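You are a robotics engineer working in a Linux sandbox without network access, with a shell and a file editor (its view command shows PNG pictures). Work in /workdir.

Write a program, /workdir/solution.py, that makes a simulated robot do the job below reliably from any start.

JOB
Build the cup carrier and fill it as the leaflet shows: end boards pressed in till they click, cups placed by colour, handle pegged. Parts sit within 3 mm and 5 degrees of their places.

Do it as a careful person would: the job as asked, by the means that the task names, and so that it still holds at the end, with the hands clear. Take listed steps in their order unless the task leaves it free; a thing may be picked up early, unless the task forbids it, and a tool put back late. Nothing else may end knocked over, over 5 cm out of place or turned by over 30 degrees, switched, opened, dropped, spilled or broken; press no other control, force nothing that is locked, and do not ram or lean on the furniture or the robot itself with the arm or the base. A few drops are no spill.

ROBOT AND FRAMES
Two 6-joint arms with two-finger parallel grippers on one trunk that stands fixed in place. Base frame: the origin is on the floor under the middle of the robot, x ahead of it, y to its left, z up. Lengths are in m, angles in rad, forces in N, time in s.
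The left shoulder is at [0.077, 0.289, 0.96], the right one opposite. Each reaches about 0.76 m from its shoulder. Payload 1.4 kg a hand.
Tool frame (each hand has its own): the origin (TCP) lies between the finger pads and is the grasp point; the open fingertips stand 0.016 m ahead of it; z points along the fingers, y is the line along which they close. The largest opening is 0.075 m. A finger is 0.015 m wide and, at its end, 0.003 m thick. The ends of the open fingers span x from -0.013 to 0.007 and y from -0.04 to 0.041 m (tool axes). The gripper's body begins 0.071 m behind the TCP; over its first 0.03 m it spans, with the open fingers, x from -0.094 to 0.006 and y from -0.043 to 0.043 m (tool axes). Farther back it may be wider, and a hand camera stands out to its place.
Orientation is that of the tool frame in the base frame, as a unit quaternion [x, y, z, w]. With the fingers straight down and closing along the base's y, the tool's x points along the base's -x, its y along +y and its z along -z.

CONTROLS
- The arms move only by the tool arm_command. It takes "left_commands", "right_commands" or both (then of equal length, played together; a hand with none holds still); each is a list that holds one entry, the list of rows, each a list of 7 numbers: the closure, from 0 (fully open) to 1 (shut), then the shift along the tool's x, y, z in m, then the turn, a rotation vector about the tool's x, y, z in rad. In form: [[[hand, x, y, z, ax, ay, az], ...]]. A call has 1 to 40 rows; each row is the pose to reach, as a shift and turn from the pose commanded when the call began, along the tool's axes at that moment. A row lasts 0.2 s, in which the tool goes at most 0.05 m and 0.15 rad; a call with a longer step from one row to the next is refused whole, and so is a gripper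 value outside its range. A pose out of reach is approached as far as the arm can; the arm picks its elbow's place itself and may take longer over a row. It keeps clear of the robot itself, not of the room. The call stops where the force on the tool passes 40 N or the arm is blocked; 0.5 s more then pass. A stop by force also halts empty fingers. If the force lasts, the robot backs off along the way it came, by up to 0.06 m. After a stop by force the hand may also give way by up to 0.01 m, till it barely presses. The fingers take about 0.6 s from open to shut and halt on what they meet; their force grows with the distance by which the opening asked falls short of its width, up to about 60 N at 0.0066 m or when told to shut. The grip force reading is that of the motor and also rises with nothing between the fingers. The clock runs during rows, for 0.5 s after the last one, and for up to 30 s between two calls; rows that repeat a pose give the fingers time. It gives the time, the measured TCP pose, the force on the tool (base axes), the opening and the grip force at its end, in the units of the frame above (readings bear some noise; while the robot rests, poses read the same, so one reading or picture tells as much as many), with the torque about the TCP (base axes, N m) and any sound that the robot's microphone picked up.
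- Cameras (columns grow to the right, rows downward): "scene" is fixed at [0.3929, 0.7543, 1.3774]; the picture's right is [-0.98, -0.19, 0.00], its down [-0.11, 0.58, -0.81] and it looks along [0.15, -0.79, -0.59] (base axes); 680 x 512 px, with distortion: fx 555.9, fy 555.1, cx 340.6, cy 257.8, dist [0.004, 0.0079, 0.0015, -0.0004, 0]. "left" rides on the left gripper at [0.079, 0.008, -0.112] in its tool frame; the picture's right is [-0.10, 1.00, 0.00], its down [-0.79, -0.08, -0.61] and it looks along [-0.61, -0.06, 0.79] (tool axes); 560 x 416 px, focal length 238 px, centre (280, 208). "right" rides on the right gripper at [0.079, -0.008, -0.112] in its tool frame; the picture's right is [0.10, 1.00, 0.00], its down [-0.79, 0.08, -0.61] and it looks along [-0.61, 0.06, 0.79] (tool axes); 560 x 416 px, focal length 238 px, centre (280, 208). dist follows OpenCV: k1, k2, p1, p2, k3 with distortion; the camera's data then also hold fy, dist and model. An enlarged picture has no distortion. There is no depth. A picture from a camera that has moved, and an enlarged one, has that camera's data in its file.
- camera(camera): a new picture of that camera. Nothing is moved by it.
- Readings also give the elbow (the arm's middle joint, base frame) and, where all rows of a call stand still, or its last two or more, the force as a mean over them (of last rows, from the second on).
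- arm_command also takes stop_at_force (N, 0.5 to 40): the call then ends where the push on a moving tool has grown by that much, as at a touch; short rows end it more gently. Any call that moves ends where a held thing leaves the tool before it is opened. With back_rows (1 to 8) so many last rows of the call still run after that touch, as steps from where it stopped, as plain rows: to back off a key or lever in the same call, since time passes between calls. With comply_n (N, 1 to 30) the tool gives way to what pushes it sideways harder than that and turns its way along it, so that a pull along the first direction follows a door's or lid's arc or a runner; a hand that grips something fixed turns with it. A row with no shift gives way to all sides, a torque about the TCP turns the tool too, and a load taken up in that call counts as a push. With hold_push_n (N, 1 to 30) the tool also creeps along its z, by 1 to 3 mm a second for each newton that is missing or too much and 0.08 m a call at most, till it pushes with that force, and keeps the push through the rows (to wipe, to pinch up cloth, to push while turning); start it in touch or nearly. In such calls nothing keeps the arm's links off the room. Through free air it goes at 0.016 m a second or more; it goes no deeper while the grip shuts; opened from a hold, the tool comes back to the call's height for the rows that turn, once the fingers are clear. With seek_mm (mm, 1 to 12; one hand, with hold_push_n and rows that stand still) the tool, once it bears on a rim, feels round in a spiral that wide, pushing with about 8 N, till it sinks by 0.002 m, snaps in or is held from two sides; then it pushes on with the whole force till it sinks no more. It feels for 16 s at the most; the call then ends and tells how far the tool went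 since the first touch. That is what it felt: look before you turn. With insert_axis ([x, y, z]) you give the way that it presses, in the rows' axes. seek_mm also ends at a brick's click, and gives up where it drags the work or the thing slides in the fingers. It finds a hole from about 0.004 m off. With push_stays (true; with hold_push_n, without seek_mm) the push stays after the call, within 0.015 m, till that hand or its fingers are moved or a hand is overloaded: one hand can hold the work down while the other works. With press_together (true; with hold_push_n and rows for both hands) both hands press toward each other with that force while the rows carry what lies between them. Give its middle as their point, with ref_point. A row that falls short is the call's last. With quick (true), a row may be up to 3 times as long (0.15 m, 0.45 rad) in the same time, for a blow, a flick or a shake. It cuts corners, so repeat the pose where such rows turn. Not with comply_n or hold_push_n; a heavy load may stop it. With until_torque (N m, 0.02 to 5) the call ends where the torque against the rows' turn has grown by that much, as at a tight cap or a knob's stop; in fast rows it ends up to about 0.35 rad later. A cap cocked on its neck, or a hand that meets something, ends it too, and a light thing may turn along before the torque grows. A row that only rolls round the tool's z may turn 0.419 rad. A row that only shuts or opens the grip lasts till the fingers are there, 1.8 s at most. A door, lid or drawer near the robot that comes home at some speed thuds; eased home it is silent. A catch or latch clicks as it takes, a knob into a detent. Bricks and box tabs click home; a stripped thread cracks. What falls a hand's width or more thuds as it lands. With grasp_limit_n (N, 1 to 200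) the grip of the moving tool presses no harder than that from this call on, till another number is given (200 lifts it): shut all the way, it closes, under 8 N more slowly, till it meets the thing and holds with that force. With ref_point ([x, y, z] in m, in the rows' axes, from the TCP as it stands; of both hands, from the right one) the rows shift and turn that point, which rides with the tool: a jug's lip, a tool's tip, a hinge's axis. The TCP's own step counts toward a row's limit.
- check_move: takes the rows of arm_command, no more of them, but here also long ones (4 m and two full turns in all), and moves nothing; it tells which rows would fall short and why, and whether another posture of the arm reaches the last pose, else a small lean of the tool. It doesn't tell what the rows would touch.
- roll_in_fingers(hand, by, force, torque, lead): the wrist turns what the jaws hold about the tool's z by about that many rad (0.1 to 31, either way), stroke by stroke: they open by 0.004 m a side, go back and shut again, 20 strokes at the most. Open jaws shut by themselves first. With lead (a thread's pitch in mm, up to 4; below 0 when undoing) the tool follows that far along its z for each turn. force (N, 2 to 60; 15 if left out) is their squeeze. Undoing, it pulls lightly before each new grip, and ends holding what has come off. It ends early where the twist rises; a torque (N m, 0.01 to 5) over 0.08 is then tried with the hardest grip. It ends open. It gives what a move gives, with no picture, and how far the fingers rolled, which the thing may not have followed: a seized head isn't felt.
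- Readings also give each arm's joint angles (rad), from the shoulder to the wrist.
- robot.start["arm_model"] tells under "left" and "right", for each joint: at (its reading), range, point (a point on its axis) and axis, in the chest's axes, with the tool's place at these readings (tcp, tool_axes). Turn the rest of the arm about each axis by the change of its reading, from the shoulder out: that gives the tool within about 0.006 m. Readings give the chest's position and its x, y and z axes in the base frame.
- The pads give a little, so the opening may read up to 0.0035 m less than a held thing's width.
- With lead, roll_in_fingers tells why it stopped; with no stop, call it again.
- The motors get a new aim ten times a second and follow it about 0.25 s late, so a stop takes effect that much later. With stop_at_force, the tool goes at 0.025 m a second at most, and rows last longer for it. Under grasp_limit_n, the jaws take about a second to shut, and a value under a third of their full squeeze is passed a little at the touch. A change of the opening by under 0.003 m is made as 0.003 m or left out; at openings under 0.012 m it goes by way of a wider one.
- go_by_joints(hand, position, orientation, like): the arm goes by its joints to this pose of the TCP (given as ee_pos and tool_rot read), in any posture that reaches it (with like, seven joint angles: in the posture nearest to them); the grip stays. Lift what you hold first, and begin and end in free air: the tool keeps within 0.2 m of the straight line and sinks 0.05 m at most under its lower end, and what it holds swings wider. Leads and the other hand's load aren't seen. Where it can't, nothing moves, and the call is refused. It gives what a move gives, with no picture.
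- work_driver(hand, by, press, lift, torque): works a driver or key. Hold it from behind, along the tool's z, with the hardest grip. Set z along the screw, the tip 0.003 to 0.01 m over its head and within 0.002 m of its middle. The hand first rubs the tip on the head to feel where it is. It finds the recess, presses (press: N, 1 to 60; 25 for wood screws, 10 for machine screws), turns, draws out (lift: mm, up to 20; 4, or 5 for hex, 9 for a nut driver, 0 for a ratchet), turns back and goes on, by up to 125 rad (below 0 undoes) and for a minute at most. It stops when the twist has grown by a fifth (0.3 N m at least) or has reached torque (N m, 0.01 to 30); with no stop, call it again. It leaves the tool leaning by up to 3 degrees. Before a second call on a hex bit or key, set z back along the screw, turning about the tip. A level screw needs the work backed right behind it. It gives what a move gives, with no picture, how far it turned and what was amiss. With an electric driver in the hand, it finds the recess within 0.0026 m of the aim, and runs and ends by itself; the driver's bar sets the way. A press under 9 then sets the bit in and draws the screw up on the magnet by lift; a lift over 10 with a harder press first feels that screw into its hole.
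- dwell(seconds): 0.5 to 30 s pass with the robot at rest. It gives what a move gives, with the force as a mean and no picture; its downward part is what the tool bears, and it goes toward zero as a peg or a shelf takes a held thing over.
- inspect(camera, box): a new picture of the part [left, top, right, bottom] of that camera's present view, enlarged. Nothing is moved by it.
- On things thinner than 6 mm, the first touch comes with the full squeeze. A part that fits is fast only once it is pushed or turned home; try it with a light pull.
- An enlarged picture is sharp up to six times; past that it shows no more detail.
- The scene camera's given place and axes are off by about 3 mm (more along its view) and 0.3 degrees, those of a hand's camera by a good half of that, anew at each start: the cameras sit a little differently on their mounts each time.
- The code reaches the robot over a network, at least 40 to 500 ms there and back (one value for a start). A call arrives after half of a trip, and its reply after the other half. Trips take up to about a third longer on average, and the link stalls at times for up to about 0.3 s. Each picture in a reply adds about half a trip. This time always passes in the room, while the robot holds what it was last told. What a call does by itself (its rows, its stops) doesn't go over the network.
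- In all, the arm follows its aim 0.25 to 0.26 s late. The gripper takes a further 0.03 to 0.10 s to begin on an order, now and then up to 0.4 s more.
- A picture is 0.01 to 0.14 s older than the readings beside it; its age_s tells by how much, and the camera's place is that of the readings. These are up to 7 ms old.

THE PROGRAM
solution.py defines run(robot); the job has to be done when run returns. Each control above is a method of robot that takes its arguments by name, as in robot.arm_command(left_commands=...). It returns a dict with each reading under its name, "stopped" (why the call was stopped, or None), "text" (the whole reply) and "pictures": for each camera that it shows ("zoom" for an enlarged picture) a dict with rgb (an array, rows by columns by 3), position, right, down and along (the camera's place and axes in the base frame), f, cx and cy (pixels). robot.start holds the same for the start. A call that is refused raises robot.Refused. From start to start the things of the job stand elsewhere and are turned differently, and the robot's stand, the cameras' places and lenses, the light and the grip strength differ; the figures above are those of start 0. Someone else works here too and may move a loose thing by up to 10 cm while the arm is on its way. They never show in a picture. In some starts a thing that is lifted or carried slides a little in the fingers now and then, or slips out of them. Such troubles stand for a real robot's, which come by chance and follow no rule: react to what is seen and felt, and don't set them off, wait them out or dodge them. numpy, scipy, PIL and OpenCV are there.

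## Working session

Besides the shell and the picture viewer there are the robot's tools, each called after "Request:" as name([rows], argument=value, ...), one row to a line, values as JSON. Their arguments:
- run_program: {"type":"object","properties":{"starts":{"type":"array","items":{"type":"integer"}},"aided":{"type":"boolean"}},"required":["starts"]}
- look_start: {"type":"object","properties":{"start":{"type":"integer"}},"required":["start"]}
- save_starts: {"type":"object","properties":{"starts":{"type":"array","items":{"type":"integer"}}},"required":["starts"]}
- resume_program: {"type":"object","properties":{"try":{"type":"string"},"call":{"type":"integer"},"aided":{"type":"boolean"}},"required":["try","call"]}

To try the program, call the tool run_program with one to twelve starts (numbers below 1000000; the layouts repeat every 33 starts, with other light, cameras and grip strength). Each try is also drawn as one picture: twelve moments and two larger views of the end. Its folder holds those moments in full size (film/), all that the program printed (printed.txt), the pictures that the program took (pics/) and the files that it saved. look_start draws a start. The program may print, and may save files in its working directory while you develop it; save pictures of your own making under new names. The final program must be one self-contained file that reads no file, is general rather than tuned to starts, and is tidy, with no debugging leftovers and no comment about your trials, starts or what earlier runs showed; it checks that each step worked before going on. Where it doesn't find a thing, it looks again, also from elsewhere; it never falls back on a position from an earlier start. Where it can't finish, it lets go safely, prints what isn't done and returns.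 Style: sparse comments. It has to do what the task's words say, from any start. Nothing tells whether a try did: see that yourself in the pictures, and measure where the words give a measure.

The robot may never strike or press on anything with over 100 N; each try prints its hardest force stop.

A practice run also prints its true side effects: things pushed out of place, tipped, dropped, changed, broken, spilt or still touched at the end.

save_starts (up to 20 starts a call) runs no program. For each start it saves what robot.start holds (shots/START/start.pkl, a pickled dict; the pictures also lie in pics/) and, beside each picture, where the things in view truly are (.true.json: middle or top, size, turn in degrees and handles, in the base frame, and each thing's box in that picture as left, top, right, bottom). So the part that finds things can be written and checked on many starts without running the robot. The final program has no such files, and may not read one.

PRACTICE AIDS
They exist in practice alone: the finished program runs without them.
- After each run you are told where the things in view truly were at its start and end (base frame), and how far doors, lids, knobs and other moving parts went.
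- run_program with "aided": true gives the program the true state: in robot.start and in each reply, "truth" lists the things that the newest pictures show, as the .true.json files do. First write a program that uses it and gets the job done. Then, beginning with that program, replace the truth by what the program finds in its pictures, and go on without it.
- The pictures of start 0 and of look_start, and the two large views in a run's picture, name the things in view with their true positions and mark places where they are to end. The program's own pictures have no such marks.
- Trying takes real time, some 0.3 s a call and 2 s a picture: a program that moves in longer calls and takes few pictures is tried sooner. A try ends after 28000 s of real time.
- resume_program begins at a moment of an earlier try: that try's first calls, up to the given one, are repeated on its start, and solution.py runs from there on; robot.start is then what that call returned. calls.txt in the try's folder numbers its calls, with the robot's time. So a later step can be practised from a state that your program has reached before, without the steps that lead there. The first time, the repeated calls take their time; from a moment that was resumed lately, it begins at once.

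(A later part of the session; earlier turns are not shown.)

```bash
cd /workdir/dev/src; cat f_hand.py j_grasps.py
```

```text
# ---------------------------------------------------------------- one arm with its hand and camera

OPEN = 0.075
LASH = np.array([2.1, 2.0, 0.8, 0.0, 0.9, 0.8]) * 1e-3
STIFFNESS = np.array([80.0, 80, 80, 20, 20, 20])
FRICTION = np.array([4.9, 3, 7, 5.3, 7.2, 6.6]) * 1e-3
FRICTION_PER_REACH = np.array([0, 25, 0, 0, 0, 0]) * 1e-3
CLOSE_ENOUGH = np.array([1.0, 1.2, 1.5, 2, 3, 3]) * 1e-3
SHAKE, SHAKE_PERIODS = np.array([2.2, 1.6, 2.2, 3, 3, 3]), np.array([4.3, 3.4, 5.2, 3.8, 4.7, 3.1])
ERRORS = np.r_[[0.003] * 3, 0.007, 0.007, 0.003, 0.01, 0.015, 0.015, [0.04] * 3, [0.0014] * 3, [0.002] * 3]


def hull_at(width):
    return np.vstack([FINGERS[0].dots - EY * width / 2, FINGERS[1].dots + EY * width / 2, PALM.dots, BOOM.dots])


class Hand:
    """Keeps the tool's true pose, from the readings and what the pictures showed to be amiss with them."""

    def __init__(self, robot, name, side):
        self.robot, self.name, self.side = robot, name, side
        self.tool = Node(name, play=spread(2.5, 2.5, 0.4, 0.4))
        self.eye = Node('camera', parent=self.tool)
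        self.fingers = [Node('finger', shape, parent=self.tool) for shape in FINGERS]
        self.gripper = self.fingers + [Node('palm', shape, parent=self.tool) for shape in (PALM, BOOM)]
        self.limbs = [Node('limb', shape) for shape in LIMBS]
        self.body = self.gripper + self.limbs
        self.frame, self.offsets, self.slack = np.eye(4), np.zeros(6), np.eye(4)
        self.way, self.push = np.zeros(6), np.zeros(3)
        self.sag = np.zeros(6)
        self.closure, self.load, self.grasp, self.cloth = 0.0, None, None, None
        self.heard, self.adrift = '', False
        self.read(robot.start)
        self.goal, self.aim = self.q, self.tool.T
        picture = robot.start['pictures'][name]
        self.mount = self.eye.T = inv(self.tool.T) @ camera_pose(picture)
        self.lens = View(picture, self.eye, self.gripper[:3], np.zeros(3))
        self.lens.rgb = None  #DBG

    def set_errors(self, errors):
        errors, shoulder = errors * ERRORS, shift(0.06, 0.3 * self.side, 0.96)
        self.frame, self.offsets = shoulder @ untwist(errors[:6]) @ inv(shoulder), errors[6:12]
        self.eye.T = self.mount @ untwist(errors[12:])

    def pose_at(self, q):
        return self.frame @ forward(self.side, q + self.offsets) @ self.slack

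    def joints_for(self, T):
        return backward(self.side, inv(self.frame) @ T @ inv(self.slack), self.offsets)

    def limbs_at(self, q):
        return [self.frame @ F for F in links(self.side, q + self.offsets)[1:4]]

    def read(self, reply):
        """The joint readings are coarse, so the tool's pose is used to sharpen them."""
        q = np.delete(reply[self.name + '_joint angles'], 2)
        T = pose(reply[self.name + '_ee_pos'], Rotation.from_quat(reply[self.name + '_tool_rot']).as_matrix())
        F, weight = forward(self.side, q), np.array([6, 6, 6, 1, 1, 1])
        miss = np.r_[T[:3, 3] - F[:3, 3], twist(T @ inv(F))[3:]]
        J = joint_rates(self.side, q) * weight[:, None]
        self.q = q + np.linalg.solve(J.T @ J + np.eye(6), J.T @ (miss * weight)) - LASH * self.way
        self.width = float(reply[self.name + '_grip_width'])
        self.force = np.array(reply[self.name + '_ft_force'])
        self.refresh()

    def refresh(self):
        self.tool.T = self.pose_at(self.q)
        for finger, side in zip(self.fingers, (-1, 1)):
            finger.T = shift(y=side * self.width / 2)
        for limb, T in zip(self.limbs, self.limbs_at(self.q)):
            limb.T = T

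    def trust(self):
        """Takes the tool's pose, as a fit has left it, for the true one."""
        self.slack = self.slack @ inv(self.pose_at(self.q)) @ self.tool.T

    def ghost(self, q):
        """The arm and hand as they would stand at these joint angles."""
        return ([Node(n.name, n.shape, self.pose_at(q) @ n.T) for n in self.gripper]
                + [Node('limb', shape, T) for shape, T in zip(LIMBS, self.limbs_at(q))])

    def jump(self, T):
        """Goes by the robot's own path to a pose as it is read; for free air only."""
        q = backward(self.side, T)[0]
        self.way = np.where(abs(q - self.goal) > 0.03, np.sign(q - self.goal), self.way)
        self.read(self.robot.go_by_joints(hand=self.name, position=T[:3, 3].tolist(), like=np.insert(q, 2, 0).tolist(),
                                          orientation=Rotation.from_matrix(T[:3, :3]).as_quat().tolist()))
        self.goal, self.aim, self.adrift = q, T, False

    def send(self, poses, **options):
        rows, last = [], self.aim
        for T in poses:
            step = twist(inv(last) @ T)
            n = int(max(norm(step[:3]) / 0.048, norm(step[3:]) / 0.14)) + 1
            rows += [between(last, T, (k + 1) / n) for k in range(n)]
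            last = T
        for k in range(0, len(rows), 40):
            self.play([self.aim] + rows[k:k + 40], options)

    def play(self, poses, options):
        rows = [[self.closure, *twist(inv(poses[0]) @ T).tolist()] for T in poses[1:]]
        reply = self.robot.arm_command(**{self.name + '_commands': [rows]}, **options)
        self.aim, stopped = poses[-1], reply['stopped']
        self.read(reply)
        self.heard += ' '.join(line for line in reply['text'].splitlines() if line.startswith('heard'))
        spy_reply(self, reply)  #DBG
        if stopped:
            self.aim = forward(self.side, self.q)
        elif short := re.search(r'out of reach.*?\(row (\d+): ([^;]*);(?: short by ([\d.]+) m)?', reply['text']):
            reached, asked = poses[int(short[1]) - 1:][:2]
            self.aim = between(asked, reached, min(1, float(short[3] or 1) / (norm((asked - reached)[:3, 3]) + 1e-6)))
            stopped = short[2]
        if stopped:
            self.goal, self.push, self.adrift = self.q, np.zeros(3), True
        if self.load and ('left the tool' in reply['text'] or self.width < 0.5 * self.grasp.width):
            raise Upset(f'the {self.load.name} slipped out of the {self.name} hand', self.load)
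        if stopped:
            raise Stopped(f'the {self.name} arm was stopped: {stopped}')

    def friction(self, q):
        return FRICTION + FRICTION_PER_REACH * norm(joint_rates(self.side, q)[:3, 0])

    def command(self, q, push):
        q = q + self.sag + joint_rates(self.side, q)[:3].T @ push / STIFFNESS
        return forward(self.side, np.clip(q, Q_LOW + 0.004, Q_HIGH - 0.004))

    def shake(self, push, vigour=1.0, rows=12):
        """Jiggles all joints just past their friction while pushing lightly, so that a part slips into its seat."""
        t = np.arange(1, rows + 1)[:, None]
        waves = np.sin(2 * math.pi * t / SHAKE_PERIODS + 1e4 * self.q) * np.minimum(np.minimum(t, rows - t) / 2, 1)
        self.push, self.way = np.array(push, float), np.zeros(6)
        self.send([self.command(self.goal + w * vigour * SHAKE * self.friction(self.goal), self.push) for w in waves])

    def drive(self, path, pace=1.0, push=(0, 0, 0), free=True):
        """Eases the joints along a path, leading them by what friction holds back and by what `push` (N) needs."""
        path = np.vstack([self.q if free else self.goal, path])
        path = np.vstack([path[0]] + [np.linspace(a, b, int(abs(b - a).max() / 0.05) + 2)[1:]
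                                      for a, b in zip(path, path[1:])])
        poses = [forward(self.side, q) for q in path]
        steps = np.array([twist(inv(a) @ b) for a, b in zip(poses, poses[1:])])
        effort = np.r_[0, np.cumsum(np.maximum(norm(steps[:, :3], axis=1) / 0.035, norm(steps[:, 3:], axis=1) / 0.1)
                                    + 1e-9)] / pace
        u = np.linspace(0, 1, int(max(1.5 * effort[-1], norm(push - self.push) / 2.5)) + 3)[1:]
        u = u * u * (3 - 2 * u)
        rows = np.array([np.interp(u * effort[-1], effort, column) for column in path.T]).T
        aims, run = [], np.zeros(6)
        for q, change, s in zip(rows, np.diff(np.vstack([path[0], rows]), axis=0), u):
            self.way = np.clip(self.way + change / 2e-3, -1, 1)
            run = np.where(run * change >= 0, run, 0) + change
            drag = self.friction(q) * np.sign(run) * (abs(run) > CLOSE_ENOUGH)
            aims.append(self.command(q + drag, self.push + s * (push - self.push)))
        self.goal, self.push = path[-1], np.array(push, float)
        before = self.q  #DBG
        self.send(aims)
        spy_move(self, before, drag, pace, free)  #DBG
        if free:
            self.sag = self.sag + [0.25, 0.45, 0.45, 0.45, 0.25, 0.25] * np.clip(self.goal - self.q, -0.012, 0.012) * (drag != 0)
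            self.sag = np.clip(self.sag, -0.03, 0.03)

    def straight(self, T, start):
        start = self.pose_at(start)
        count = int(norm(T[:3, 3] - start[:3, 3]) / 0.01) + 1
        q = self.joints_for(np.array([between(start, T, (k + 1) / count) for k in range(count)]))[0]
        return np.clip(q, Q_LOW, Q_HIGH)

    def slide(self, T, pace=0.3, push=(0, 0, 0), free=True):
        self.drive(self.straight(T, self.q if free else self.goal), pace, push, free)

    def relax(self):
        self.goal = self.q
        self.drive(self.q, free=False)

    def press(self, push):
        self.drive(self.goal, push=push, free=False)

    def open(self, width):
        self.closure = float(np.clip(1 - width / OPEN, 0, 1))
        self.send([self.aim] * 2)

    def shut(self, force):
        self.closure = 1.0
        self.send([self.aim] * 5, grasp_limit_n=force)

    def view(self, focus=None, hiders=()):
        """A picture, enlarged about the points `focus` as far as the camera has them in view."""
        size = self.lens.size
        uv = np.array([[0, 0], size]) if focus is None else np.clip(self.lens.project(focus), 0, size)
        part = max((np.ptp(uv, axis=0) + 24) / size)
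        if part > 0.9:
            picture = self.robot.camera(camera=self.name)['pictures'][self.name]
        else:
            half = max(part, 0.25) * size / 2
            middle = np.clip((uv.min(0) + uv.max(0)) / 2, half, size - half)
            box = np.round(np.r_[middle - half, middle + half]).astype(int).tolist()
            picture = self.robot.inspect(camera=self.name, box=box)['pictures']['zoom']
        view = View(picture, self.eye, [*self.lens.body, *hiders], self.cloth)
        view.zoom, self.cloth = view.f / self.lens.f, view.cloth
        return view
# ---------------------------------------------------------------- how each part is taken and put in

class Grasp:
    """The tool's pose on a part, its width there, and the openings for taking it and for leaving it in its seat."""

    def __init__(self, T, width, cost, fitting=True, *, spare):
        self.T, self.width, self.cost, self.fitting = T, width * MM, cost, fitting
        self.wide, self.narrow = (width + np.array(spare)) * MM


class Kind:
    """How a part is handled; lengths are in mm.

    `pinches` (x, z, closing axis, width) are where it may be taken from any side, `turns` is its symmetry,
    `mouths` are the distances from home at which it meets an opening, `push` is the force that seats it,
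    `play` how loosely it then sits and `leeway` how far off any of its corners may end."""

    def __init__(self, grasps, pinches, spare, squeeze, turns, mouths, push, play, leeway, way=-EZ):
        self.grasps = [Grasp(*grasp, spare=spare) for grasp in grasps]
        self.spare, self.squeeze = spare, squeeze
        self.turns = np.array([turn(z=2 * math.pi * k / turns) for k in range(turns)])
        self.mouths, self.push, self.way = np.array(mouths) * MM, push, way
        self.play, self.leeway = np.r_[np.array(play[:3]) * MM, np.array(play[3:]) * DEG], leeway * MM
        self.close_grasps = [Grasp(*grasp, spare=[spare[1]] * 2) for grasp in grasps]
        self.odd_grasps = [grasp for pinch in pinches for grasp in all_round(*pinch)]


def all_round(x, z, axis, width):
    site = shift(x * MM, 0, z * MM) @ {'x': turn(z=math.pi / 2), 'y': np.eye(4), 'z': turn(x=math.pi / 2)}[axis]
    return [Grasp(site @ turn(y=angle * DEG) @ turn(z=roll) @ shift(z=(depth - 16) * MM), width,
                  4 + abs(x) / 50 - depth / 3, False, spare=(16, 16))
            for angle in range(0, 360, 18) for roll in (0, math.pi) for depth in (0, 2.2, 5, 9)]


def by_the_tips(x, low, lean, heading=0):
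    """A grasp whose lower fingertip corner is at the height `low`, with the tips' middle at x along its heading."""
    T = hanging(0, 0, 0, 0, lean)
    tips = apply(T, [[6.5 * MM, 0, 16 * MM], [-5 * MM, 0, 16 * MM]])
    return turn(z=heading * DEG) @ shift(x * MM - tips[:, 0].mean(), 0, low * MM - tips[:, 2].min()) @ T


HOVER = 0.045
CUP = Kind([(by_the_tips(-3 + lean / 5, low, lean), 48.6, abs(lean - 12) / 20 + (low - 49) / 7)
            for low, leans in ((49, (0, 12, 25)), (56, (-12, 0, 12, 23, 34, 44))) for lean in leans]
           + [(by_the_tips(-3 + lean / 5, 50, lean), 48.6, lean / 20, False) for lean in (53, 62)],
           [(0, 22, 'y', 46), (0, 52, 'y', 48)], (18, 6), 25, 24, [42], 0, (2.5, 2.5, 0.5, 0.3, 0.3, 0), 1.7)
KINDS = {
    LONG: Kind([(by_the_tips(x, low, lean), 6, abs(x) / 30 + abs(lean - 5) / 25 + (low - 21) / 5)
                for x, low in ((0, 21), (-62, 26), (0, 28), (58, 26)) for lean in (-15, 0, 10, 20, 32, 42)],
               [(x, z, 'y', 6) for x in (0, 62) for z in (14, 36)] + [(95, 14, 'y', 6)]
               + [(x, 25, 'z', 50) for x in (0, 62)],
               (18, 14), 200, 2, [8], 5, (0.8, 0.5, 0.7, 3, 0.4, 0.3), 2.8),
    CROSS: Kind([(by_the_tips(x - 6 + lean / 3 + (28 - low) / 2, low, lean), 8, 1 + abs(lean - 5) / 25 + (low - 21) / 4)
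                 for x in (-31, 31) for low, leans in ((21, (-5, 5, 18)), (27, (-15, -5, 5, 18, 30, 42)))
                 for lean in leans]
                + [(by_the_tips(x, 22, lean), 8, 2, False) for x, lean in ((55, -10), (58, 0), (64, 15), (-55, 45))],
                [(31, 14, 'y', 8), (31, 28, 'y', 8), (62, 31, 'y', 8), (0, 31, 'y', 8), (40, 21, 'z', 42)],
                (10, 10), 200, 2, [42, 21], 8, (0.8, 0.6, 0.8, 1.5, 0.5, 0.5), 2.5),
    END: Kind([(by_the_tips(-4 + lean / 3, low, lean), 8, abs(lean - 5) / 20 + 0.3 * (low < 90))
               for low in (72, 96) for lean in (-15, -7, 0, 8, 16, 26)]
              + [(by_the_tips(-3 + lean / 4, 103, lean, 90), 37, 1.5 + abs(lean - 15) / 20)
                 for lean in (-10, 0, 10, 20, 30, 40)],
              [(31, 16, 'y', 8), (60, 40, 'y', 8), (25, 62, 'y', 8), (0, 100, 'y', 8), (0, 112, 'x', 37)],
              (13, 13), 200, 2, [42, 21, 8], 32, (0.5, 0.5, 0.7, 0.6, 0.3, 0.3), 3),
    BAR: Kind([(by_the_tips(-109 + lean / 30, -5.5, lean), 14, abs(lean - 35) / 15) for lean in (35, 42)]
              + [(by_the_tips(108, -5.5, lean, 180), 14, abs(lean) / 15) for lean in (-20, -10, 0, 10)]
              + [(by_the_tips(x, -5.5, lean), 14, abs(x) / 50 + lean / 30, False)
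                 for x in (-100, -50, 0) for lean in (0, 15, 30, 42)],
              [(x, 0, axis, width) for x in (0, 50, 92) for axis, width in (('y', 14), ('z', 16))],
              (22, 12), 200, 2, [219, 33], 0, (4, 0.6, 0.7, 1.5, 0.3, 0.3), 2, EX),
    PEG: Kind([(hanging(0, 0, 19 * MM, 0, lean) @ shift(x=0.5 * MM, z=-11.5 * MM), 13.6, abs(lean) / 60)
               for lean in (-120, -105, -90, -72, -58, -48, -20, 0, 20, 40, 48, 58, 68, 78, 90, 105, 120)]
              + [(hanging(0, 0, 6 * MM, 0, lean) @ shift(z=-11.5 * MM), 13.6, 2, False) for lean in (90, -90, 120)]
              + [(hanging(0, 0, 0.5 * MM, -side * slant, 90) @ turn(z=side * math.pi / 2) @ shift(-2 * MM, 0, -12 * MM),
                  49, 3.5, False) for slant in (0, 30, 42) for side in (1, -1)],
              [(0, 12, 'y', 13.6)], (13, 8), 40, 24, [24], 0, (0.5, 0.5, 3, 1, 1, 0), 2),
    **{shape: CUP for shape in CUPS.values()}}

# The leaflet: where the parts go on the base, and the pegs on the bar.
PLACES = {
    LONG: [shift(0, y * MM, 6 * MM) for y in (-PITCH, 0, PITCH)],
    CROSS: [flat(x * MM, 0, math.pi / 2, 14 * MM) for x in (-31, 31)],
    END: [flat(x * MM, 0, math.pi / 2, 6 * MM) for x in (-93, 93)],
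    **{CUPS[hue]: [shift(x * MM, 31 * MM, 14 * MM), shift(-x * MM, -31 * MM, 14 * MM)]
       for hue, x in (('blue', -PITCH), ('green', PITCH), ('white', 0))},
    BAR: [shift(z=(6 + HOLE_Z) * MM)],
    PEG: [shift(x * MM, 0, 8 * MM) for x in (-PEG_X, PEG_X)]}


class Option:
    """One way to be at a part: its pose as the grasp takes it, and the joint angles along the stroke that leads there."""

    def __init__(self, part, joints, cost):
        self.part, self.joints, self.cost, self.gap = part, joints, cost, None


def alike(shape, poses):
    """All the poses that a part can't be told apart in; a lying peg is also taken a little from the side."""
    turns = KINDS[shape].turns
    if shape is PEG and poses[0][2, 2] < 0.7:
        level = [T @ turn(z=math.atan2(T[2, 1], T[2, 0])) for T in poses]
        return np.array([T @ turn(z=(half + roll) * DEG) for T in level for half in (0, 180) for roll in (0, -12, 12)])
    return np.array([T @ R for T in poses for R in turns])


def way_up(tool):
    """The steepest way up along which the fingers come off what is between them."""
    return unit(EZ - tool[..., 2:3, 1] * tool[..., :3, 1] - 0.01 * tool[..., :3, 2] * abs(tool[..., 2:3, 1]))


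def strokes(shape, poses, grasp, fitting):
    """The tool's poses on its way to each of the part's poses, from home backward."""
    kind = KINDS[shape]
    length = kind.mouths[0] + 0.02 if fitting else HOVER
    backs = length * (-poses[:, :3, :3] @ kind.way if fitting else way_up(poses @ grasp.T))
    tools = np.repeat((poses @ grasp.T)[:, None], int(length / 0.04) + 2, 1)
    tools[..., :3, 3] += np.linspace(0, 1, tools.shape[1])[:, None] * backs[:, None]
    return tools


def awkwardness(hand, tools):
    joints, margin = hand.joints_for(tools)
    margin, wrist = margin.min(-1), abs(joints[..., 4:] - [math.pi / 2, 0]).max(-2)
    return joints, np.where(margin > 0.06, 10 * np.maximum(0.3 - margin, 0) + wrist @ [0.8, 0.3], np.inf)


def tightness(gap):
    return np.inf if gap < TIGHT else 0.025 / gap - 0.025 / FAR_OFF


def lowness(height):
    return np.inf if height < -MM else 0.6 * max(0, 2 - height / MM)


def reach(spaces, shape, poses, fitting=False, only=None, grasps=None):
    """For each (hand, grasp) that can get at a part in one of these poses, the best way of doing so."""
    poses, grasps, found = alike(shape, poses), grasps or KINDS[shape].grasps, {}
    for space, grasp in [(s, g) for s in spaces for g in dict.fromkeys(grasps + [s.hand.grasp] * bool(s.hand.load))]:
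        if fitting > grasp.fitting or (only is not None and (space.hand, grasp) not in only):
            continue
        hull = hull_at(grasp.narrow if fitting else grasp.wide)
        choices = [Option(*o) for o in zip(poses, *awkwardness(space.hand, strokes(shape, poses, grasp, fitting)))]
        while (best := min(choices, key=lambda o: o.cost)).cost < np.inf and best.gap is None:
            best.gap = space.gap(best.joints[0], hull, TABLE - 0.02)
            if best.gap > TIGHT:
                best.gap = min([best.gap] + [space.gap(q, hull, TABLE - 0.02) for q in best.joints[1:]])
            best.cost += tightness(best.gap) + lowness(apply(best.part @ grasp.T, hull)[:, 2].min() - TABLE)
        if best.cost < np.inf:
            found[space.hand, grasp] = best
    return found


def pair(picks, puts):
    """The best (cost, hand, grasp, pick, put) with one grasp for both."""
    plans = [(pick.cost + grasp.cost + puts[hand, grasp].cost, hand, grasp, pick, puts[hand, grasp])
             for (hand, grasp), pick in picks.items() if (hand, grasp) in puts]
    return min(plans, key=first, default=(np.inf, None, None, None, None))


def outlook(places, shape, T, partners, around=None):
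    """For each of many places on the table, the least cost of getting at a part that is at T in its frame.

    `partners` gives the (hand, grasp) in question and what each costs elsewhere; `around` holds what is in the way."""
    fitting, best, fixed = around is not None, np.full(len(places), np.inf), {}
    for (hand, grasp), extra in partners.items():
        tools = strokes(shape, alike(shape, [T]), grasp, fitting)
        if grasp not in fixed:
            hulls = [apply(tool, hull_at(grasp.narrow if fitting else grasp.wide)) for tool in tools[:, 0]]
            fixed[grasp] = np.array([tightness(nearest(around, X)) if fitting else lowness(X[:, 2].min())
                                     for X in hulls])
        clear = fixed[grasp] < np.inf
        if clear.any():
            costs = awkwardness(hand, places[:, None, None] @ tools[clear][:, [0, -1]])[1] + fixed[grasp][clear]
            best = np.minimum(best, costs.min(1) + grasp.cost + extra)
    return best


class Floor:
    """How much room the things and the table's edges leave at each spot of the table."""

    def __init__(self, things, bounds):
        self.bounds = bounds
        self.tree = tree_of(np.unique(np.round(np.vstack([n.dots() for n in things])[:, :2] / CELL), axis=0) * CELL)

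    def room(self, places, outline):
        X = np.einsum('pij,kj->pki', places[:, :2, :3], outline) + places[:, None, :2, 3]
        edges = np.minimum(X - self.bounds[0], self.bounds[1] - X).min((1, 2)) + 0.008
        return np.minimum(self.tree.query(X, distance_upper_bound=0.08)[0].min(1), edges)

    def places(self, bounds, gap, yaws, outline, least):
        spots = itertools.product(*(np.arange(lo, hi, gap) for lo, hi in np.transpose(bounds)), yaws)
        places = np.array([flat(*spot) for spot in spots])
        return places[self.room(places, outline) > least]


def sparse(X, gap):
    return X[np.unique(np.round(X[:, :2] / gap), axis=0, return_index=True)[1]]
```

```bash
cd /workdir/dev/src; cat k_cell.py
```

```text
# ---------------------------------------------------------------- the two hands among the things

DROOP = 0.035
IN_PLANE = np.array([1, 0, 1, 0, 1, 0])
SLIPPING = np.array([6 * MM, 1 * MM, 6 * MM, 0.7 * DEG, 6 * DEG, 0.7 * DEG])


def has_slid(T, least):
    """Whether a pose differs from none by more than so many mm or degrees."""
    return max(norm(twist(T)[:3]) / MM, norm(twist(T)[3:]) / DEG) > least


def slips(hand):
    """Ways in which a part may have slid in the fingers: out of them, round, or downward."""
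    down = -hand.tool.T[2, :3] * [1, 0, 1]
    return ([shift(z=(10 + z) * MM) @ turn(y=angle * DEG) @ shift(z=-10 * MM)
             for angle in (0, -7, 7, -18, 18, -35, 35) for z in (0, 13)]
            + [pose(down * far * MM) @ turn(y=angle * DEG) for far in (13, 24, 35, 46) for angle in (0, -8, 8)])


def pinched(part):
    """Whether some of a held part is between the finger pads."""
    x, _, z = apply(part.parent.T @ part.T, part.shape.dots).T
    return ((z < 17 * MM) & (x > -0.025) & (x < 8 * MM)).any()


class Cell:
    """Moves the hands about and keeps what is known of the things up to date."""

    def __init__(self, robot):
        self.hands = [Hand(robot, 'left', 1), Hand(robot, 'right', -1)]
        self.things, self.stock, self.bounds = [], [], ANYWHERE
        self.home, self.fallen = set(), set()

    def other(self, hand):
        return self.hands[hand is self.hands[0]]

    def family(self, node):
        """The things that share a foot with this one, and so move with it."""
        return [n for n in self.things if n.chain()[-1] is node.chain()[-1]]

    def space(self, hand, without=(), shy=True):
        things = [n for n in self.things if n not in (*without, hand.load)]
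        return Space(hand, things, self.other(hand) if shy else None)

    def spaces(self, *without):
        return [self.space(hand, without, shy=False) for hand in self.hands]

    def way_to(self, hand, goal):
        """A way with room for the load to slide down in the fingers, or else with less."""
        hulls, space = [hull_at(hand.width)], self.space(hand)
        for droop in (0, DROOP) if hand.load else ():
            hulls.append(np.vstack([hulls[-1], apply(inv(hand.tool.T), hand.load.dots() - droop * EZ)]))
        hull = hulls[len(hulls) // 2]
        legs = route(space, hand.q, goal, hulls[2], [0.012]) if hand.load else None
        legs = legs or route(space, hand.q, goal, hull)
        if legs is None and (apart := space.apart(hand.q, hull)) < 0.01:
            space.shyness += apart - 0.01
            legs = route(space, hand.q, goal, hull)
        return legs

    def follow(self, hand, legs):
        for leg, pace in zip(legs, (0.6, 1, 0.45)):
            if leg:
                start = hand.q
                hand.drive(leg, pace)
                if hand.adrift and leg is legs[1]:
                    hand.jump(hand.aim)
                if norm(hand.tool.T[:3, 3] - hand.pose_at(leg[-1])[:3, 3]) > 0.035 and not hand.adrift:
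                    hand.drive(leg[-2::-1] + [start], 0.5)
                    raise Upset(f'the {hand.name} hand was held up on its way')

    def try_travel(self, hand, goal):
        legs = self.way_to(hand, goal)
        if legs is not None:
            spy('travel', hand.name, [len(leg) for leg in legs])  #DBG
            self.follow(hand, legs)
        return legs is not None

    def travel(self, hand, goal):
        hand.slack = between(np.eye(4), hand.slack, 0.6)
        hand.refresh()
        if not self.try_travel(hand, goal):
            self.park(self.other(hand))
            if not self.try_travel(hand, goal):
                raise Upset(f'the {hand.name} hand has no clear way')

    def parked(self, hand):
        return norm(hand.tool.T[:3, 3] - stance(hand, PARKED)[:3, 3]) < 0.04

    def park(self, hand):
        if not self.parked(hand) and not self.try_travel(hand, backward(hand.side, stance(hand, PARKED))[0]):
            raise Upset(f'the {hand.name} hand has no clear way back')

    def make_room(self, hand, joints):
        space = self.space(hand)
        space.things = space.other
        if min(space.gap(q, hull_at(OPEN), 0) for q in joints) < 0.018:
            self.park(self.other(hand))

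    def look(self, sights, subject, guesses=()):
        """Takes a picture for each (hand, points to show) and fits the hands and the things near them to these."""
        views = [hand.view(focus, self.other(hand).body) for hand, focus in sights]
        spy_look(self, views, sights, subject, guesses)  #DBG
        return self.match(views, sights, subject, guesses)

    def match(self, views, sights, subject, guesses):
        centre = np.vstack([focus for _, focus in sights]).mean(0)
        nodes = [n for n in self.things if n.shape is not LEAFLET and norm(n.middle() - centre) < n.shape.radius + 0.12]
        free = {m: m.play for n in nodes + [hand.tool for hand, _ in sights] for m in n.chain() if m.play is not None}
        before = {n: n.T for n in free}
        priors = {n: T for n, T in before.items() if n.seat is None}
        held = next((hand for hand in self.hands if hand.load is subject), None)

        def attempt(start, stages):
            settle(start)
            fit = Fit(views, nodes, self.things, free, stages, priors)
            shares = [fit.support(nodes, view)[0] for view in views]
            merit = np.mean(shares) + 0.5 * fit.support([subject])[0] - 2e-4 * fit.cost
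            return merit, min(shares), fit, {n: n.T for n in free}

        tries = [attempt(before, FINE), attempt(before, COARSE)]
        if max(tries, key=first)[1] < 0.7 or max(tries, key=first)[2].support([subject])[0] < 0.55:
            tries.append(attempt(before, WIDE))
        _, _, fit, poses = max(tries, key=first)
        settle(poses)
        share = fit.support([subject])[0]
        if held and share < max(0.55, subject.share - 0.05):
            guesses = slips(held)
        for _ in range(2):
            if not self.reconsider(views, subject, guesses, bool(held), share):
                break
            _, _, fit, _ = attempt({n: n.T for n in free}, COARSE if held else FINE)
            share = fit.support([subject])[0]
        spy('look', [round(v.zoom, 1) for v in views], [round(fit.support(nodes, v)[0], 2) for v in views], round(fit.cost), *[tw(inv(before[h.tool]) @ h.tool.T) for h, _ in sights], [round(t[0], 2) for t in tries], round(share, 2), [round(fit.support([subject], v)[0], 2) for v in views])  #DBG
        spy_fit(self, views, fit, subject)  #DBG
        subject.share = fit.support([subject])[0]
        for node in nodes:
            family = self.family(node)
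            if node is family[0] and node.shape not in (RACK, STAND) and node.chain()[-1].name == 'foot':
                astray = fit.support(family)[1] > 15 and evidence(views, family, self.things, fit) < 0.25
            else:
                astray = node is subject and fit.support([node])[1] > 15 and subject.share < 0.3
            if astray:
                settle(before)
                raise Upset(f'the {node.name} is not where it was', None if held and node is subject else node)
        for hand in self.hands:
            hand.trust()
        return fit

    def reconsider(self, views, part, guesses, held, share):
        """Tries other ways in which a part may sit in its seat or in the fingers; tells whether one is better."""
        seat, tries = part.parent, [(share + 0.04 + 0.04 * (held and len(views) < 2), part.parent.T)]
        for guess in guesses:
            seat.T = seat.seat @ guess
            play, prior = (SLIPPING, {seat: seat.T}) if held else (seat.play, None)
            share, count = Fit(views, [part], self.things, {seat: play}, COARSE, prior).support([part])
            slid = inv(seat.seat) @ seat.T
            if count > 15 and (not held or has_slid(slid, 5) and pinched(part)):
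                tries.append((share - norm(slid[:3, 3]), seat.T))
        seat.T = max(tries, key=first)[1]
        better = seat.T is not tries[0][1]
        if better and held:
            seat.seat = untwist(twist(seat.T) * IN_PLANE)
        if better: spy('reconsidered', tw(tries[0][1]), tw(seat.T), round(tries[0][0], 2), round(max(tries, key=first)[0], 2))  #DBG
        return better

    def watch(self, hand, points, worker_joints):
        """Takes a hand to where its camera sees the points from another side than the working hand's does."""
        worker, centre = self.other(hand), points.mean(0)
        ghosts = [n for q in worker_joints for n in worker.ghost(q)]
        own = unit(centre - worker.eye.world()[:3, 3])
        eye, hull = hand.eye.T, hull_at(hand.width)
        ahead = [shift(*-(eye[:3, 3] + distance * unit(np.array([-0.24, side, 1]))))
                 for distance in (0.25, 0.3, 0.37) for side in (-0.4, 0, 0.4)]
        tools = np.array([hanging(*centre, heading, lean, sway) for heading in range(-120, 121, 15)
                          for lean in (10, 25, 40, 52, 63) for sway in (-20, 0, 20)])
        tools = np.vstack([(tools[:, None] @ np.array(ahead)).reshape(-1, 4, 4), [hand.tool.T]])
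        joints, margin = hand.joints_for(tools)
        sight = centre - (tools @ eye)[:, :3, 3]
        cost = (2 * abs(unit(sight) @ own) ** 2 + 4 * norm(sight, axis=1) + 2 * abs(unit(sight)[:, 2] + 0.5)
                + 0.1 * abs(joints - hand.q).sum(1))
        cost[-1] -= 0.3
        space, choices = self.space(hand, shy=False), []
        space.other = tree_of(*(n.dots() for n in ghosts))
        for k in [k for k in np.argsort(cost) if margin[k] > 0.1][:500]:
            if len(choices) > 5 and cost[k] > min(choices)[0]:
                break
            if space.gap(joints[k], hull) > 0.02:
                hand.tool.T = tools[k]
                choices.append((cost[k] + 4 - 4 * hand.lens.sees(points, self.things + ghosts[:7], 6 * MM).mean(), k))
        hand.refresh()
        for _, k in sorted(choices)[:8]:
            spy('watch', round(_, 1), k, sight[k])  #DBG
            if k == len(tools) - 1 or self.try_travel(hand, joints[k]):
                return True
        self.park(hand)
        return False

    def outlooks(self, spot):
        """The free hands: one where it is, then each at the stances that face the spot best."""
        hands = [hand for hand in self.hands if not hand.load]
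        yield min(hands, key=lambda h: norm(h.tool.T[:3, 3] - spot))
        stances = [(hand, stance(hand, numbers)) for hand in hands for numbers in SURVEY]
        for hand, T in sorted(stances, key=lambda s: norm(apply(inv(s[1] @ s[0].eye.T), spot) * [1, 1, 0.5])):
            goal = backward(hand.side, T)[0]
            self.make_room(hand, [goal])
            if self.try_travel(hand, goal):
                hand.slack = np.eye(4)
                hand.refresh()
                yield hand

    def seek(self, views, node, family, known, bounds):
        """Looks for a thing as it should stand on the table."""
        foot, wood = node.chain()[-1], [n for n in family if n.shape.hue == 'wood']
        foot.play = LOOSE
        if len(family) > 1 or node.shape is BASE:
            return search(views, foot, wood, known, bounds, 0.04 if len(wood) > 2 else 0.014, 2 * math.pi)
        return hunt(views, node, known, bounds) if node.shape in RESTS else 0.0

    def check_carrier(self, views, lost):
        """A part that was lost may have dragged the carrier along."""
        base = next(n for n in self.things if n.shape is BASE)
        carrier, foot = self.family(base), base.parent
        known, was = [n for n in self.things if n not in (*carrier, lost)], foot.T
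        worth = weigh(views, foot, [n for n in carrier if n.shape.hue == 'wood'], known, LOOSE)
        if worth < SEEN and self.seek(views, base, carrier, known, self.bounds) < max(SEEN, worth + 0.15):
            foot.T = was

    def find_again(self, node):
        """Looks for a thing, with all that rests on it; a part that seems to have fallen has to be found so twice."""
        foot = node.chain()[-1]
        family = [n for n in self.stock if n.chain()[-1] is foot]
        known, was = [n for n in self.things if n not in family], {node: node.T, foot: foot.T}
        spot, views, count, guess = node.middle(), [], 0, None
        near = np.clip(spot[:2] + [[-0.18], [0.18]], *self.bounds) if node in self.things else self.bounds
        may_fall = family == [node] and node.shape in KINDS and node in self.things
        for count, hand in enumerate(self.outlooks(spot), 1):
            foci = [None] + ([] if guess is None or not hand.lens.sees(guess, []).any() else [guess])
            views += [hand.view(focus, self.other(hand).body).freeze() for focus in foci]
            worth = self.seek(views, node, family, known, near if count < 6 else self.bounds)
            spy('again', node.name, count, round(worth, 2), node.middle())  #DBG
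            found = worth > max(SEEN, 0.65 - 0.04 * count + 0.12 * may_fall)
            if not found and may_fall and count > 2 and count % 2:
                settle(was)
                self.check_carrier(views, node)
                worth = comb(views, node, known, self.bounds) - max(worth - 0.6, 0)
                spy('combed', round(worth, 2), tw(node.world()))  #DBG
                found = worth > 0.55 and guess is not None and norm(node.middle() - guess.mean(0)) < 0.008
                guess = corners(node)
                self.fallen |= {node} if found else set()
            spy_views(views, family, known)  #DBG
            if found:
                self.things += [n for n in family if n not in self.things]
                return
            settle(was)
        raise Failed(f'the {node.name} was not found')
```

```bash
cd /workdir/dev/src; cat l_handling.py
```

```text
# ---------------------------------------------------------------- taking, fitting and putting down

IN_HAND = np.array([3 * MM, 1 * MM, 3 * MM, 0.7 * DEG, 3 * DEG, 0.7 * DEG])
CUP_IN_HAND = np.array([2 * MM, 1 * MM, 2 * MM, 0.4 * DEG, 0.4 * DEG, 0.4 * DEG])
LEANS = [turn(x=a * DEG) for a in (-5, 5)]


def relabel(part, T):
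    """Gives a part another of the poses that it can't be told apart in."""
    spin, node = inv(part.world()) @ T, part if part.parent.seat is None else part.parent
    node.T = node.T @ spin
    if node.seat is not None:
        node.seat = node.seat @ spin


class Handling(Cell):
    def approach(self, part, hand, grasp, pick):
        """Brings the open hand over a part and looks at it, and at what is round it, from there."""
        relabel(part, pick.part)
        self.make_room(hand, pick.joints[[0, -1]])
        hand.open(grasp.wide)
        tips = apply(pick.part @ grasp.T, hull_at(grasp.wide))[:, 2].min()
        extra = max(corners(part)[:, 2].max() + 0.022 - tips - HOVER, 0)
        self.travel(hand, raised(hand, pick.joints[-1], extra))
        self.look([(hand, np.vstack([corners(part) + 0.06 * d for d in (EX, EY, -EX, -EY)]))], part)
        hand.slide(pose((0.75 * HOVER + extra) * way_up(hand.tool.T)) @ part.world() @ grasp.T)
        self.look([(hand, corners(part))], part)

    def grip(self, part, hand, grasp, T, back):
        """Eases the open hand onto a part that is at T, and shuts it."""
        opening = (1 - hand.closure) * OPEN
        for distance in (0.02, 0.02, 0):
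            target = pose(distance * back) @ T @ grasp.T
            if norm(np.cross(target[:3, 3] - hand.tool.T[:3, 3], back)) > 1.5 * MM or not distance:
                hand.slide(target, 0.25)
        spy('at', tw(inv(T @ grasp.T) @ hand.tool.T))  #DBG
        hand.shut(KINDS[part.shape].squeeze)
        spy('shut', hand.width, tw(inv(T @ grasp.T) @ hand.tool.T))  #DBG
        if abs(hand.width - grasp.width + MM) > 3.5 * MM:
            self.let_go(hand, opening, back)
            raise Upset(f'the {part.name} was missed', None if part.chain()[-1].name != 'foot' else part, 2)

    def let_go(self, hand, width, back=None):
        hand.load = None
        hand.relax()
        hand.open(width)
        hand.slide(pose(HOVER * (way_up(hand.tool.T) if back is None else back)) @ hand.tool.T, 0.25)

    def hold(self, part, hand, grasp):
        off = twist(inv(hand.tool.T) @ part.world() @ grasp.T) * IN_PLANE
        part.parent = seated(untwist(off), hand.tool, CUP_IN_HAND if KINDS[part.shape] is CUP else IN_HAND)
        part.T, part.share, hand.load, hand.grasp = inv(grasp.T), 1.0, part, grasp
        self.fallen.discard(part)

    def check_hold(self, hand):
        """Where a look has shown that the part slid in the fingers, the plan has to be made anew."""
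        part, slid = hand.load, untwist(twist(hand.load.parent.T) * IN_PLANE)
        if has_slid(slid, 8):
            self.hold(part, hand, Grasp(inv(slid @ part.T), hand.grasp.width / MM, 2, hand.grasp.fitting,
                                        spare=KINDS[part.shape].spare))
            raise Slid(f'the {part.name} slid in the fingers')

    def take(self, part, hand, grasp, pick):
        self.approach(part, hand, grasp, pick)
        up = way_up(hand.tool.T)
        self.grip(part, hand, grasp, part.world(), up)
        self.hold(part, hand, grasp)
        hand.slide(pose(HOVER * up) @ hand.tool.T, free=False)

    def lower(self, hand, option):
        """Brings what the hand holds down onto the bare table."""
        part = hand.load
        self.make_room(hand, option.joints[[0, -1]])
        self.travel(hand, option.joints[-1])
        self.look([(hand, np.vstack([corners(part), corners(part, option.part)]))], part)
        self.check_hold(hand)
        for height in (0.015, 0.002):
            hand.slide(shift(z=height) @ option.part @ inv(part.world()) @ hand.tool.T, 0.2, free=height > 0.01)
        hand.press(-3.5 * EZ)

    def set_down(self, hand, option):
        part = hand.load
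        self.lower(hand, option)
        heading = math.atan2(*part.world()[1::-1, 2]) if part.shape is PEG else yaw_of(option.part)
        part.parent = Node('foot', T=flat(*part.world()[:2, 3], heading), play=LOOSE)
        part.T = RESTS[part.shape][0][0]
        self.let_go(hand, hand.grasp.wide)
        self.look([(hand, corners(part))], part)

    def hand_over(self, giver, joints, grasp, spin, start):
        """Holds a part out in the air, where the other hand, coming from the joint angles `start`, takes it."""
        part, taker = giver.load, self.other(giver)
        self.park(taker)
        self.travel(giver, joints)
        taker.open(grasp.wide)
        if not self.try_travel(taker, start):
            raise Upset(f'the {taker.name} hand has no clear way')
        for distance in (0.035, None):
            self.look([(hand, corners(part)) for hand in self.hands], part)
            if distance:
                taker.slide(part.world() @ spin @ grasp.T @ shift(z=-distance), 0.25)
        self.grip(part, taker, grasp, part.world() @ spin, -taker.tool.T[:3, 2])
        part.T = part.T @ spin
        self.hold(part, taker, grasp)
        self.let_go(giver, giver.grasp.wide, -giver.tool.T[:3, 2])
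        self.park(giver)

    def drag(self, handle, hand, grasp, pick, stations):
        """Slides the carrier over the table through the stations, by one of its own parts."""
        foot = handle.chain()[-1]
        start = foot.T
        self.make_room(hand, hand.joints_for(stations @ inv(start) @ pick.part @ grasp.T)[0])
        self.approach(handle, hand, grasp, pick)
        self.grip(handle, hand, grasp, handle.world() @ upright(handle.parent), EZ)
        hold = inv(foot.T) @ hand.tool.T
        tools = stations @ inv(start) @ foot.T @ hold
        try:
            hand.drive(hand.joints_for(tools)[0], 0.25, -3 * EZ, free=False)
            lag = levelled(tools[-1] @ inv(hold)) @ inv(levelled(hand.tool.T @ inv(hold)))
            spy('dragged', tw(inv(tools[-1]) @ hand.tool.T), hand.force)  #DBG
            hand.slide(between(tools[-1], lag @ tools[-1], 0.8), 0.2, -3 * EZ, free=False)
            spy('dragged', tw(inv(tools[-1]) @ hand.tool.T), hand.force)  #DBG
            hand.relax()
        finally:
            foot.T = levelled(hand.tool.T @ inv(hold))
            self.let_go(hand, grasp.narrow)
        self.look([(hand, corners(self.family(handle)[0]))], handle, LEANS[:2 * (handle.shape is LONG)])

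    def rake(self, bar, hand, joints, T):
        """Draws the shut fingers through the joints, so that they bring the bar to about T."""
        self.make_room(hand, joints)
        hand.open(0)
        self.travel(hand, joints[0])
        tools = inv(bar.world()) @ np.array([hand.pose_at(q) for q in joints[1:]])
        self.look([(hand, corners(bar))], bar)
        tools = bar.world() @ tools
        for tool in (shift(z=0.022) @ tools[0], tools[0]):
            hand.slide(tool, 0.25)
        hand.drive(np.clip(hand.joints_for(tools[1:])[0], Q_LOW, Q_HIGH), 0.25, free=False)
        bar.parent.T = T @ inv(bar.T)
        hand.open(OPEN)
        self.find_again(bar)


def misfit(part, goal=None):
    """How far each corner of a part, or each end of a round one's axis, is from its place, in that place's axes."""
    X = part.shape.corners * ([0, 0, 1] if len(KINDS[part.shape].turns) > 2 else 1)
    goal = part.parent.parent.world() @ part.parent.seat if goal is None else goal
    return apply(inv(goal) @ part.world(), X) - X


def upright(seat):
    """What would turn a seated part back to how it should stand, leaving it where it is."""
    return pose(r=(inv(seat.T) @ seat.seat)[:3, :3])


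class Fitting:
    """Puts a part into its seat, or sets it right there, while the other hand looks on."""
    plunge = 5 * MM

    def __init__(self, cell, part, hand, grasp, seat):
        self.cell, self.part, self.hand, self.grasp, self.seat = cell, part, hand, grasp, seat
        self.kind, self.watched, self.lead = KINDS[part.shape], False, np.zeros(3)

    def goal(self, depth=0.0):
        return self.seat.parent.world() @ self.seat.seat @ pose(-self.kind.way * depth)

    def inward(self):
        return self.goal()[:3, :3] @ self.kind.way

    def aim(self, depth, lead=0):
        hold = inv(self.part.world()) @ self.hand.tool.T if self.hand.load else self.grasp.T
        return self.goal(depth) @ pose(self.bias(depth) + lead) @ hold

    def bias(self, depth):
        """By how much the part is to be beside its line at this depth."""
        return np.zeros(3)

    def depth(self):
        return -(misfit(self.part, self.goal()) @ self.kind.way).mean()

    def stray(self, end=1):
        """By how much the corners of the leading end (1) or of the other one (-1) are off their lines."""
        shape, way = self.part.shape, self.kind.way
        off = misfit(self.part, self.goal())[end * (shape.corners - shape.centre) @ way > 0]
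        return (off - self.bias(self.depth())) * (1 - abs(way))

    def aside(self):
        return norm(self.stray(), axis=1).max()

    def learn(self, miss):
        """A soft arm strays the same way each time, so the next move leads it the other way."""
        self.lead = np.clip(self.lead - miss, -5 * MM, 5 * MM)

    def sits(self):
        return self.clicked() and norm(misfit(self.part), axis=1).max() < self.kind.leeway

    def clicked(self):
        if self.part.shape is not END or 'snap' in self.hand.heard:
            self.cell.home.add(self.part)
        return self.part in self.cell.home

    def watch(self, depth):
        dots, hand = self.part.shape.dots, self.hand
        leading = dots[np.argsort(-dots @ self.kind.way)[:len(dots) // 4:len(dots) // 200 + 1]]
        joints = hand.joints_for(np.array([self.aim(depth + 0.01), self.aim(depth / 2), self.aim(0)]))[0]
        self.watched = self.cell.watch(self.cell.other(hand), apply(self.goal(depth), leading), [*joints, hand.q])

    def look(self, guesses=()):
        focus = np.vstack([corners(self.part), corners(self.part, self.goal())])
        hands = [self.hand, self.cell.other(self.hand)][:1 + self.watched]
        self.cell.look([(hand, focus) for hand in hands], self.part, guesses)
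        self.note('seen', tw(self.part.parent.T if self.hand.load else np.eye(4)))  #DBG

    def note(self, word, *more):  #DBG
        spy('    ', word, tw(inv(self.goal()) @ self.part.world()), self.hand.force, *more)  #DBG

    def close_in(self, depth, aside, along, goes):
        """Small moves scatter, so they are repeated till the readings are near enough (mm)."""
        for _ in range(goes):
            if self.aside() < aside * MM and abs(self.depth() - depth) < along * MM:
                break
            self.hand.slide(self.aim(depth), 0.15)
            self.note('again')  #DBG

    def line_up(self, depth):
        if self.aside() > 0.035:
            raise Upset(f'the {self.part.name} has strayed from its seat')
        self.hand.slide(self.aim(depth), 0.2)
        self.look()
        self.close_in(depth, 1.4, 3, 2)

    def enter(self, mouth, goes):
        """One go at an opening: line up, move in softly, and jiggle where the part stands on the rim."""
        self.line_up(mouth + 5 * MM)
        self.hand.slide(self.aim(mouth - self.plunge, self.lead), 0.15, free=False)
        self.note('in')  #DBG
        if self.depth() > mouth - 4 * MM:
            self.hand.shake(2.5 * self.inward(), min(1 + 0.1 * goes, 1.4))
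            self.note('shaken')  #DBG
        if self.depth() > mouth - 2.5 * MM:
            self.learn(0.6 * self.stray().mean(0))

    def next_mouth(self, inside=4 * MM):
        """The opening that the part has yet to enter, or 0."""
        return max([0, *self.kind.mouths[self.kind.mouths < self.depth() + inside]])

    def bring_home(self, goes):
        hand, push = self.hand, self.kind.push
        hand.slide(self.aim(0), 0.15, free=False)
        self.note('down')  #DBG
        if self.depth() > 3 * MM:
            hand.shake(3 * self.inward())
        hand.press(min(push * (1 + 0.6 * goes), push + 3 * goes + 9 * (push < 30)) * self.inward())
        self.note('pressed')  #DBG
        hand.press(np.zeros(3))
        self.look()
        return abs(self.depth()) < 2 * MM and self.clicked()

    def insert(self):
        """Works the part through its openings; tells whether it is past the last of them."""
        goes, last = 0, None
        for _ in range(24):
            mouth = self.next_mouth()
            goes, last = goes + 1 if mouth == last else 0, mouth
            if goes > (7 if mouth else 3):
                break
            if not goes:
                self.lead = np.zeros(3)
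            try:
                if mouth:
                    self.enter(mouth, goes)
                elif self.bring_home(goes):
                    break
            except Stopped:
                pass
        return not mouth

    def release(self):
        off = twist(inv(self.goal()) @ self.part.world())
        play = 1.5 * self.kind.play + np.r_[abs(self.kind.way), 0, 0, 0]
        self.seat.T = self.seat.seat @ untwist(np.clip(off, -play, play))
        self.part.parent, self.part.T = self.seat, np.eye(4)
        self.cell.let_go(self.hand, self.grasp.narrow, -self.inward())
        self.look(LEANS[:2 * (self.part.shape is LONG)])
        spy('SITS', self.part.name, norm(misfit(self.part), axis=1).max())  #DBG

    def grip_again(self):
        T = self.part.world() @ upright(self.seat)
        self.cell.grip(self.part, self.hand, self.grasp, T, -self.inward())
        self.cell.hold(self.part, self.hand, self.grasp)
        self.look()

    def work(self):
        hand, sag = self.hand, self.hand.sag
        self.watch(self.kind.mouths[0] if hand.load else 0)
        self.look()
        if hand.load:
            self.cell.check_hold(hand)
        for goes in range(4):
            if not hand.load:
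                if self.sits():
                    break
                self.grip_again()
            if not self.insert():
                raise Upset(f'the {self.part.name} does not go in')
            hand.sag = (sag + hand.sag) / 2
            self.release()
        return goes > 0

    def run(self):
        """Tells whether the part was touched. After a trouble it stays if it is well in, and is else drawn out."""
        hand, hover = self.hand, self.kind.mouths[0] + 0.02
        joints = hand.joints_for(self.aim(hover))[0]
        self.cell.travel(hand, raised(hand, joints, 0.025) if hand.load and self.kind.way[2] else joints)
        hand.heard = ''
        try:
            return self.work()
        except Upset as upset:
            if hand.load and upset.lost is not hand.load:
                if self.depth() < self.kind.mouths[-1] - 6 * MM and self.aside() < 5 * MM:
                    self.release()
                elif self.depth() < hover - 8 * MM:
                    hand.slide(pose((self.depth() - hover) * self.inward()) @ hand.tool.T, 0.2, free=False)
            raise


class CrossFitting(Fitting):
    def slats(self):
        return [n for n in self.cell.family(self.seat) if n.shape is LONG]

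    def bias(self, depth):
        """The long slats may lean, so their tops are met half way."""
        offsets = [wrap(apply(inv(self.goal()) @ n.world(), [0, 0, 0.029])[0], PITCH * MM) for n in self.slats()]
        return EX * (min(offsets) + max(offsets)) / 2 * (depth > 0.012)

    def release(self):
        for slat in self.slats():
            slat.parent.play = np.minimum(slat.parent.play, self.kind.play)
        super().release()


class CupFitting(Fitting):
    plunge = 10 * MM

    def bias(self, depth):
        """It comes down clear of the end board."""
        return self.seat.seat[0, :3] * -0.11 * self.seat.seat[0, 3] * (depth > 0.055)

    def bring_home(self, goes):
        if self.depth() > 6 * MM:
            self.line_up(4 * MM)
        self.close_in(0.3 * MM, 0.8, 1.2, 8)
        self.look()
        return self.aside() < (1.1 + 0.2 * goes) * MM and self.depth() < 2 * MM


class BarFitting(Fitting):
    def enter(self, mouth, goes):
        if not goes:
            self.watch(mouth)
        super().enter(mouth, goes)
        self.look()

    def bring_home(self, goes):
        self.hand.slide(self.aim(0), 0.15)
        if self.depth() > 3 * MM:
            self.hand.shake(3 * self.inward())
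        self.close_in(0, 3, 0.7, 6)
        self.look()
        return abs(self.depth()) < MM


def slanting(grasp):
    return grasp.T[2, 2] > -0.85


class PegFitting(Fitting):
    """A peg is a push fit and would turn in slanting fingers, so these only start it, if others can take over."""

    def __init__(self, cell, part, hand, grasp, seat):
        super().__init__(cell, part, hand, grasp, seat)
        grasps = [g for _, g in reach(cell.spaces(part), PEG, [self.goal()], True)]
        self.enough = 0.0185 if slanting(grasp) and not all(map(slanting, grasps)) else 0.7 * MM

    def bias(self, depth):
        """On its way in it takes the bar to the middle."""
        return self.seat.seat[0, :3] * -misfit(self.seat.parent)[:, 0].mean() * (depth < 0.012)

    def sits(self):
        return self.depth() < self.enough + 0.8 * MM and norm(self.bias(self.enough)) < KINDS[BAR].leeway

    def enter(self, mouth, goes):
        super().enter(mouth, goes)
        self.look()

    def next_mouth(self):
        """It sticks as soon as its tip is in."""
        return super().next_mouth(0.5 * MM if self.aside() < 1.8 * MM else 4 * MM)

    def bring_home(self, goes):
        """It goes in bit by bit, under a push that grows only while it stands still."""
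        hand, push = self.hand, 4
        hand.shut(200)
        for k in range(40):
            before = self.depth()
            if before < self.enough - goes * 0.3 * MM or push > (30 if before < 0.019 else 18):
                break
            hand.slide(self.aim(max(before - 3 * MM, 0), self.lead), 0.15, push * self.inward(), free=False)
            self.note('step', push, self.lead * 1e3)  #DBG
            self.learn(0.4 * self.stray(-1).mean(0))
            push += 2 * (before - self.depth() < 1.2 * MM)
            if k % 4 == 3:
                self.look()
        if self.enough < MM:
            hand.press(min(push + 4 + 3 * goes, 33) * self.inward())
        hand.press(np.zeros(3))
        self.look()
        if self.depth() < 1.5 * MM:
            self.centre_bar()
        return self.depth() < self.enough + 0.6 * MM

    def centre_bar(self):
        bar, hand = self.seat.parent, self.hand
        along = bar.world()[:3, 0]
        for least in (1.4 * MM, 0.9 * MM, 0.9 * MM):
            off = (self.part.world() - self.goal())[:3, 3] @ along + misfit(bar)[:, 0].mean()
            if abs(off) < least:
                break
            hand.slide(pose(-off * along) @ hand.tool.T, 0.15)
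            self.note('centred', off)  #DBG


def fit_in(cell, part, hand, grasp, seat):
    fittings = {CROSS: CrossFitting, BAR: BarFitting, PEG: PegFitting, **dict.fromkeys(CUPS.values(), CupFitting)}
    return fittings.get(part.shape, Fitting)(cell, part, hand, grasp, seat).run()
```

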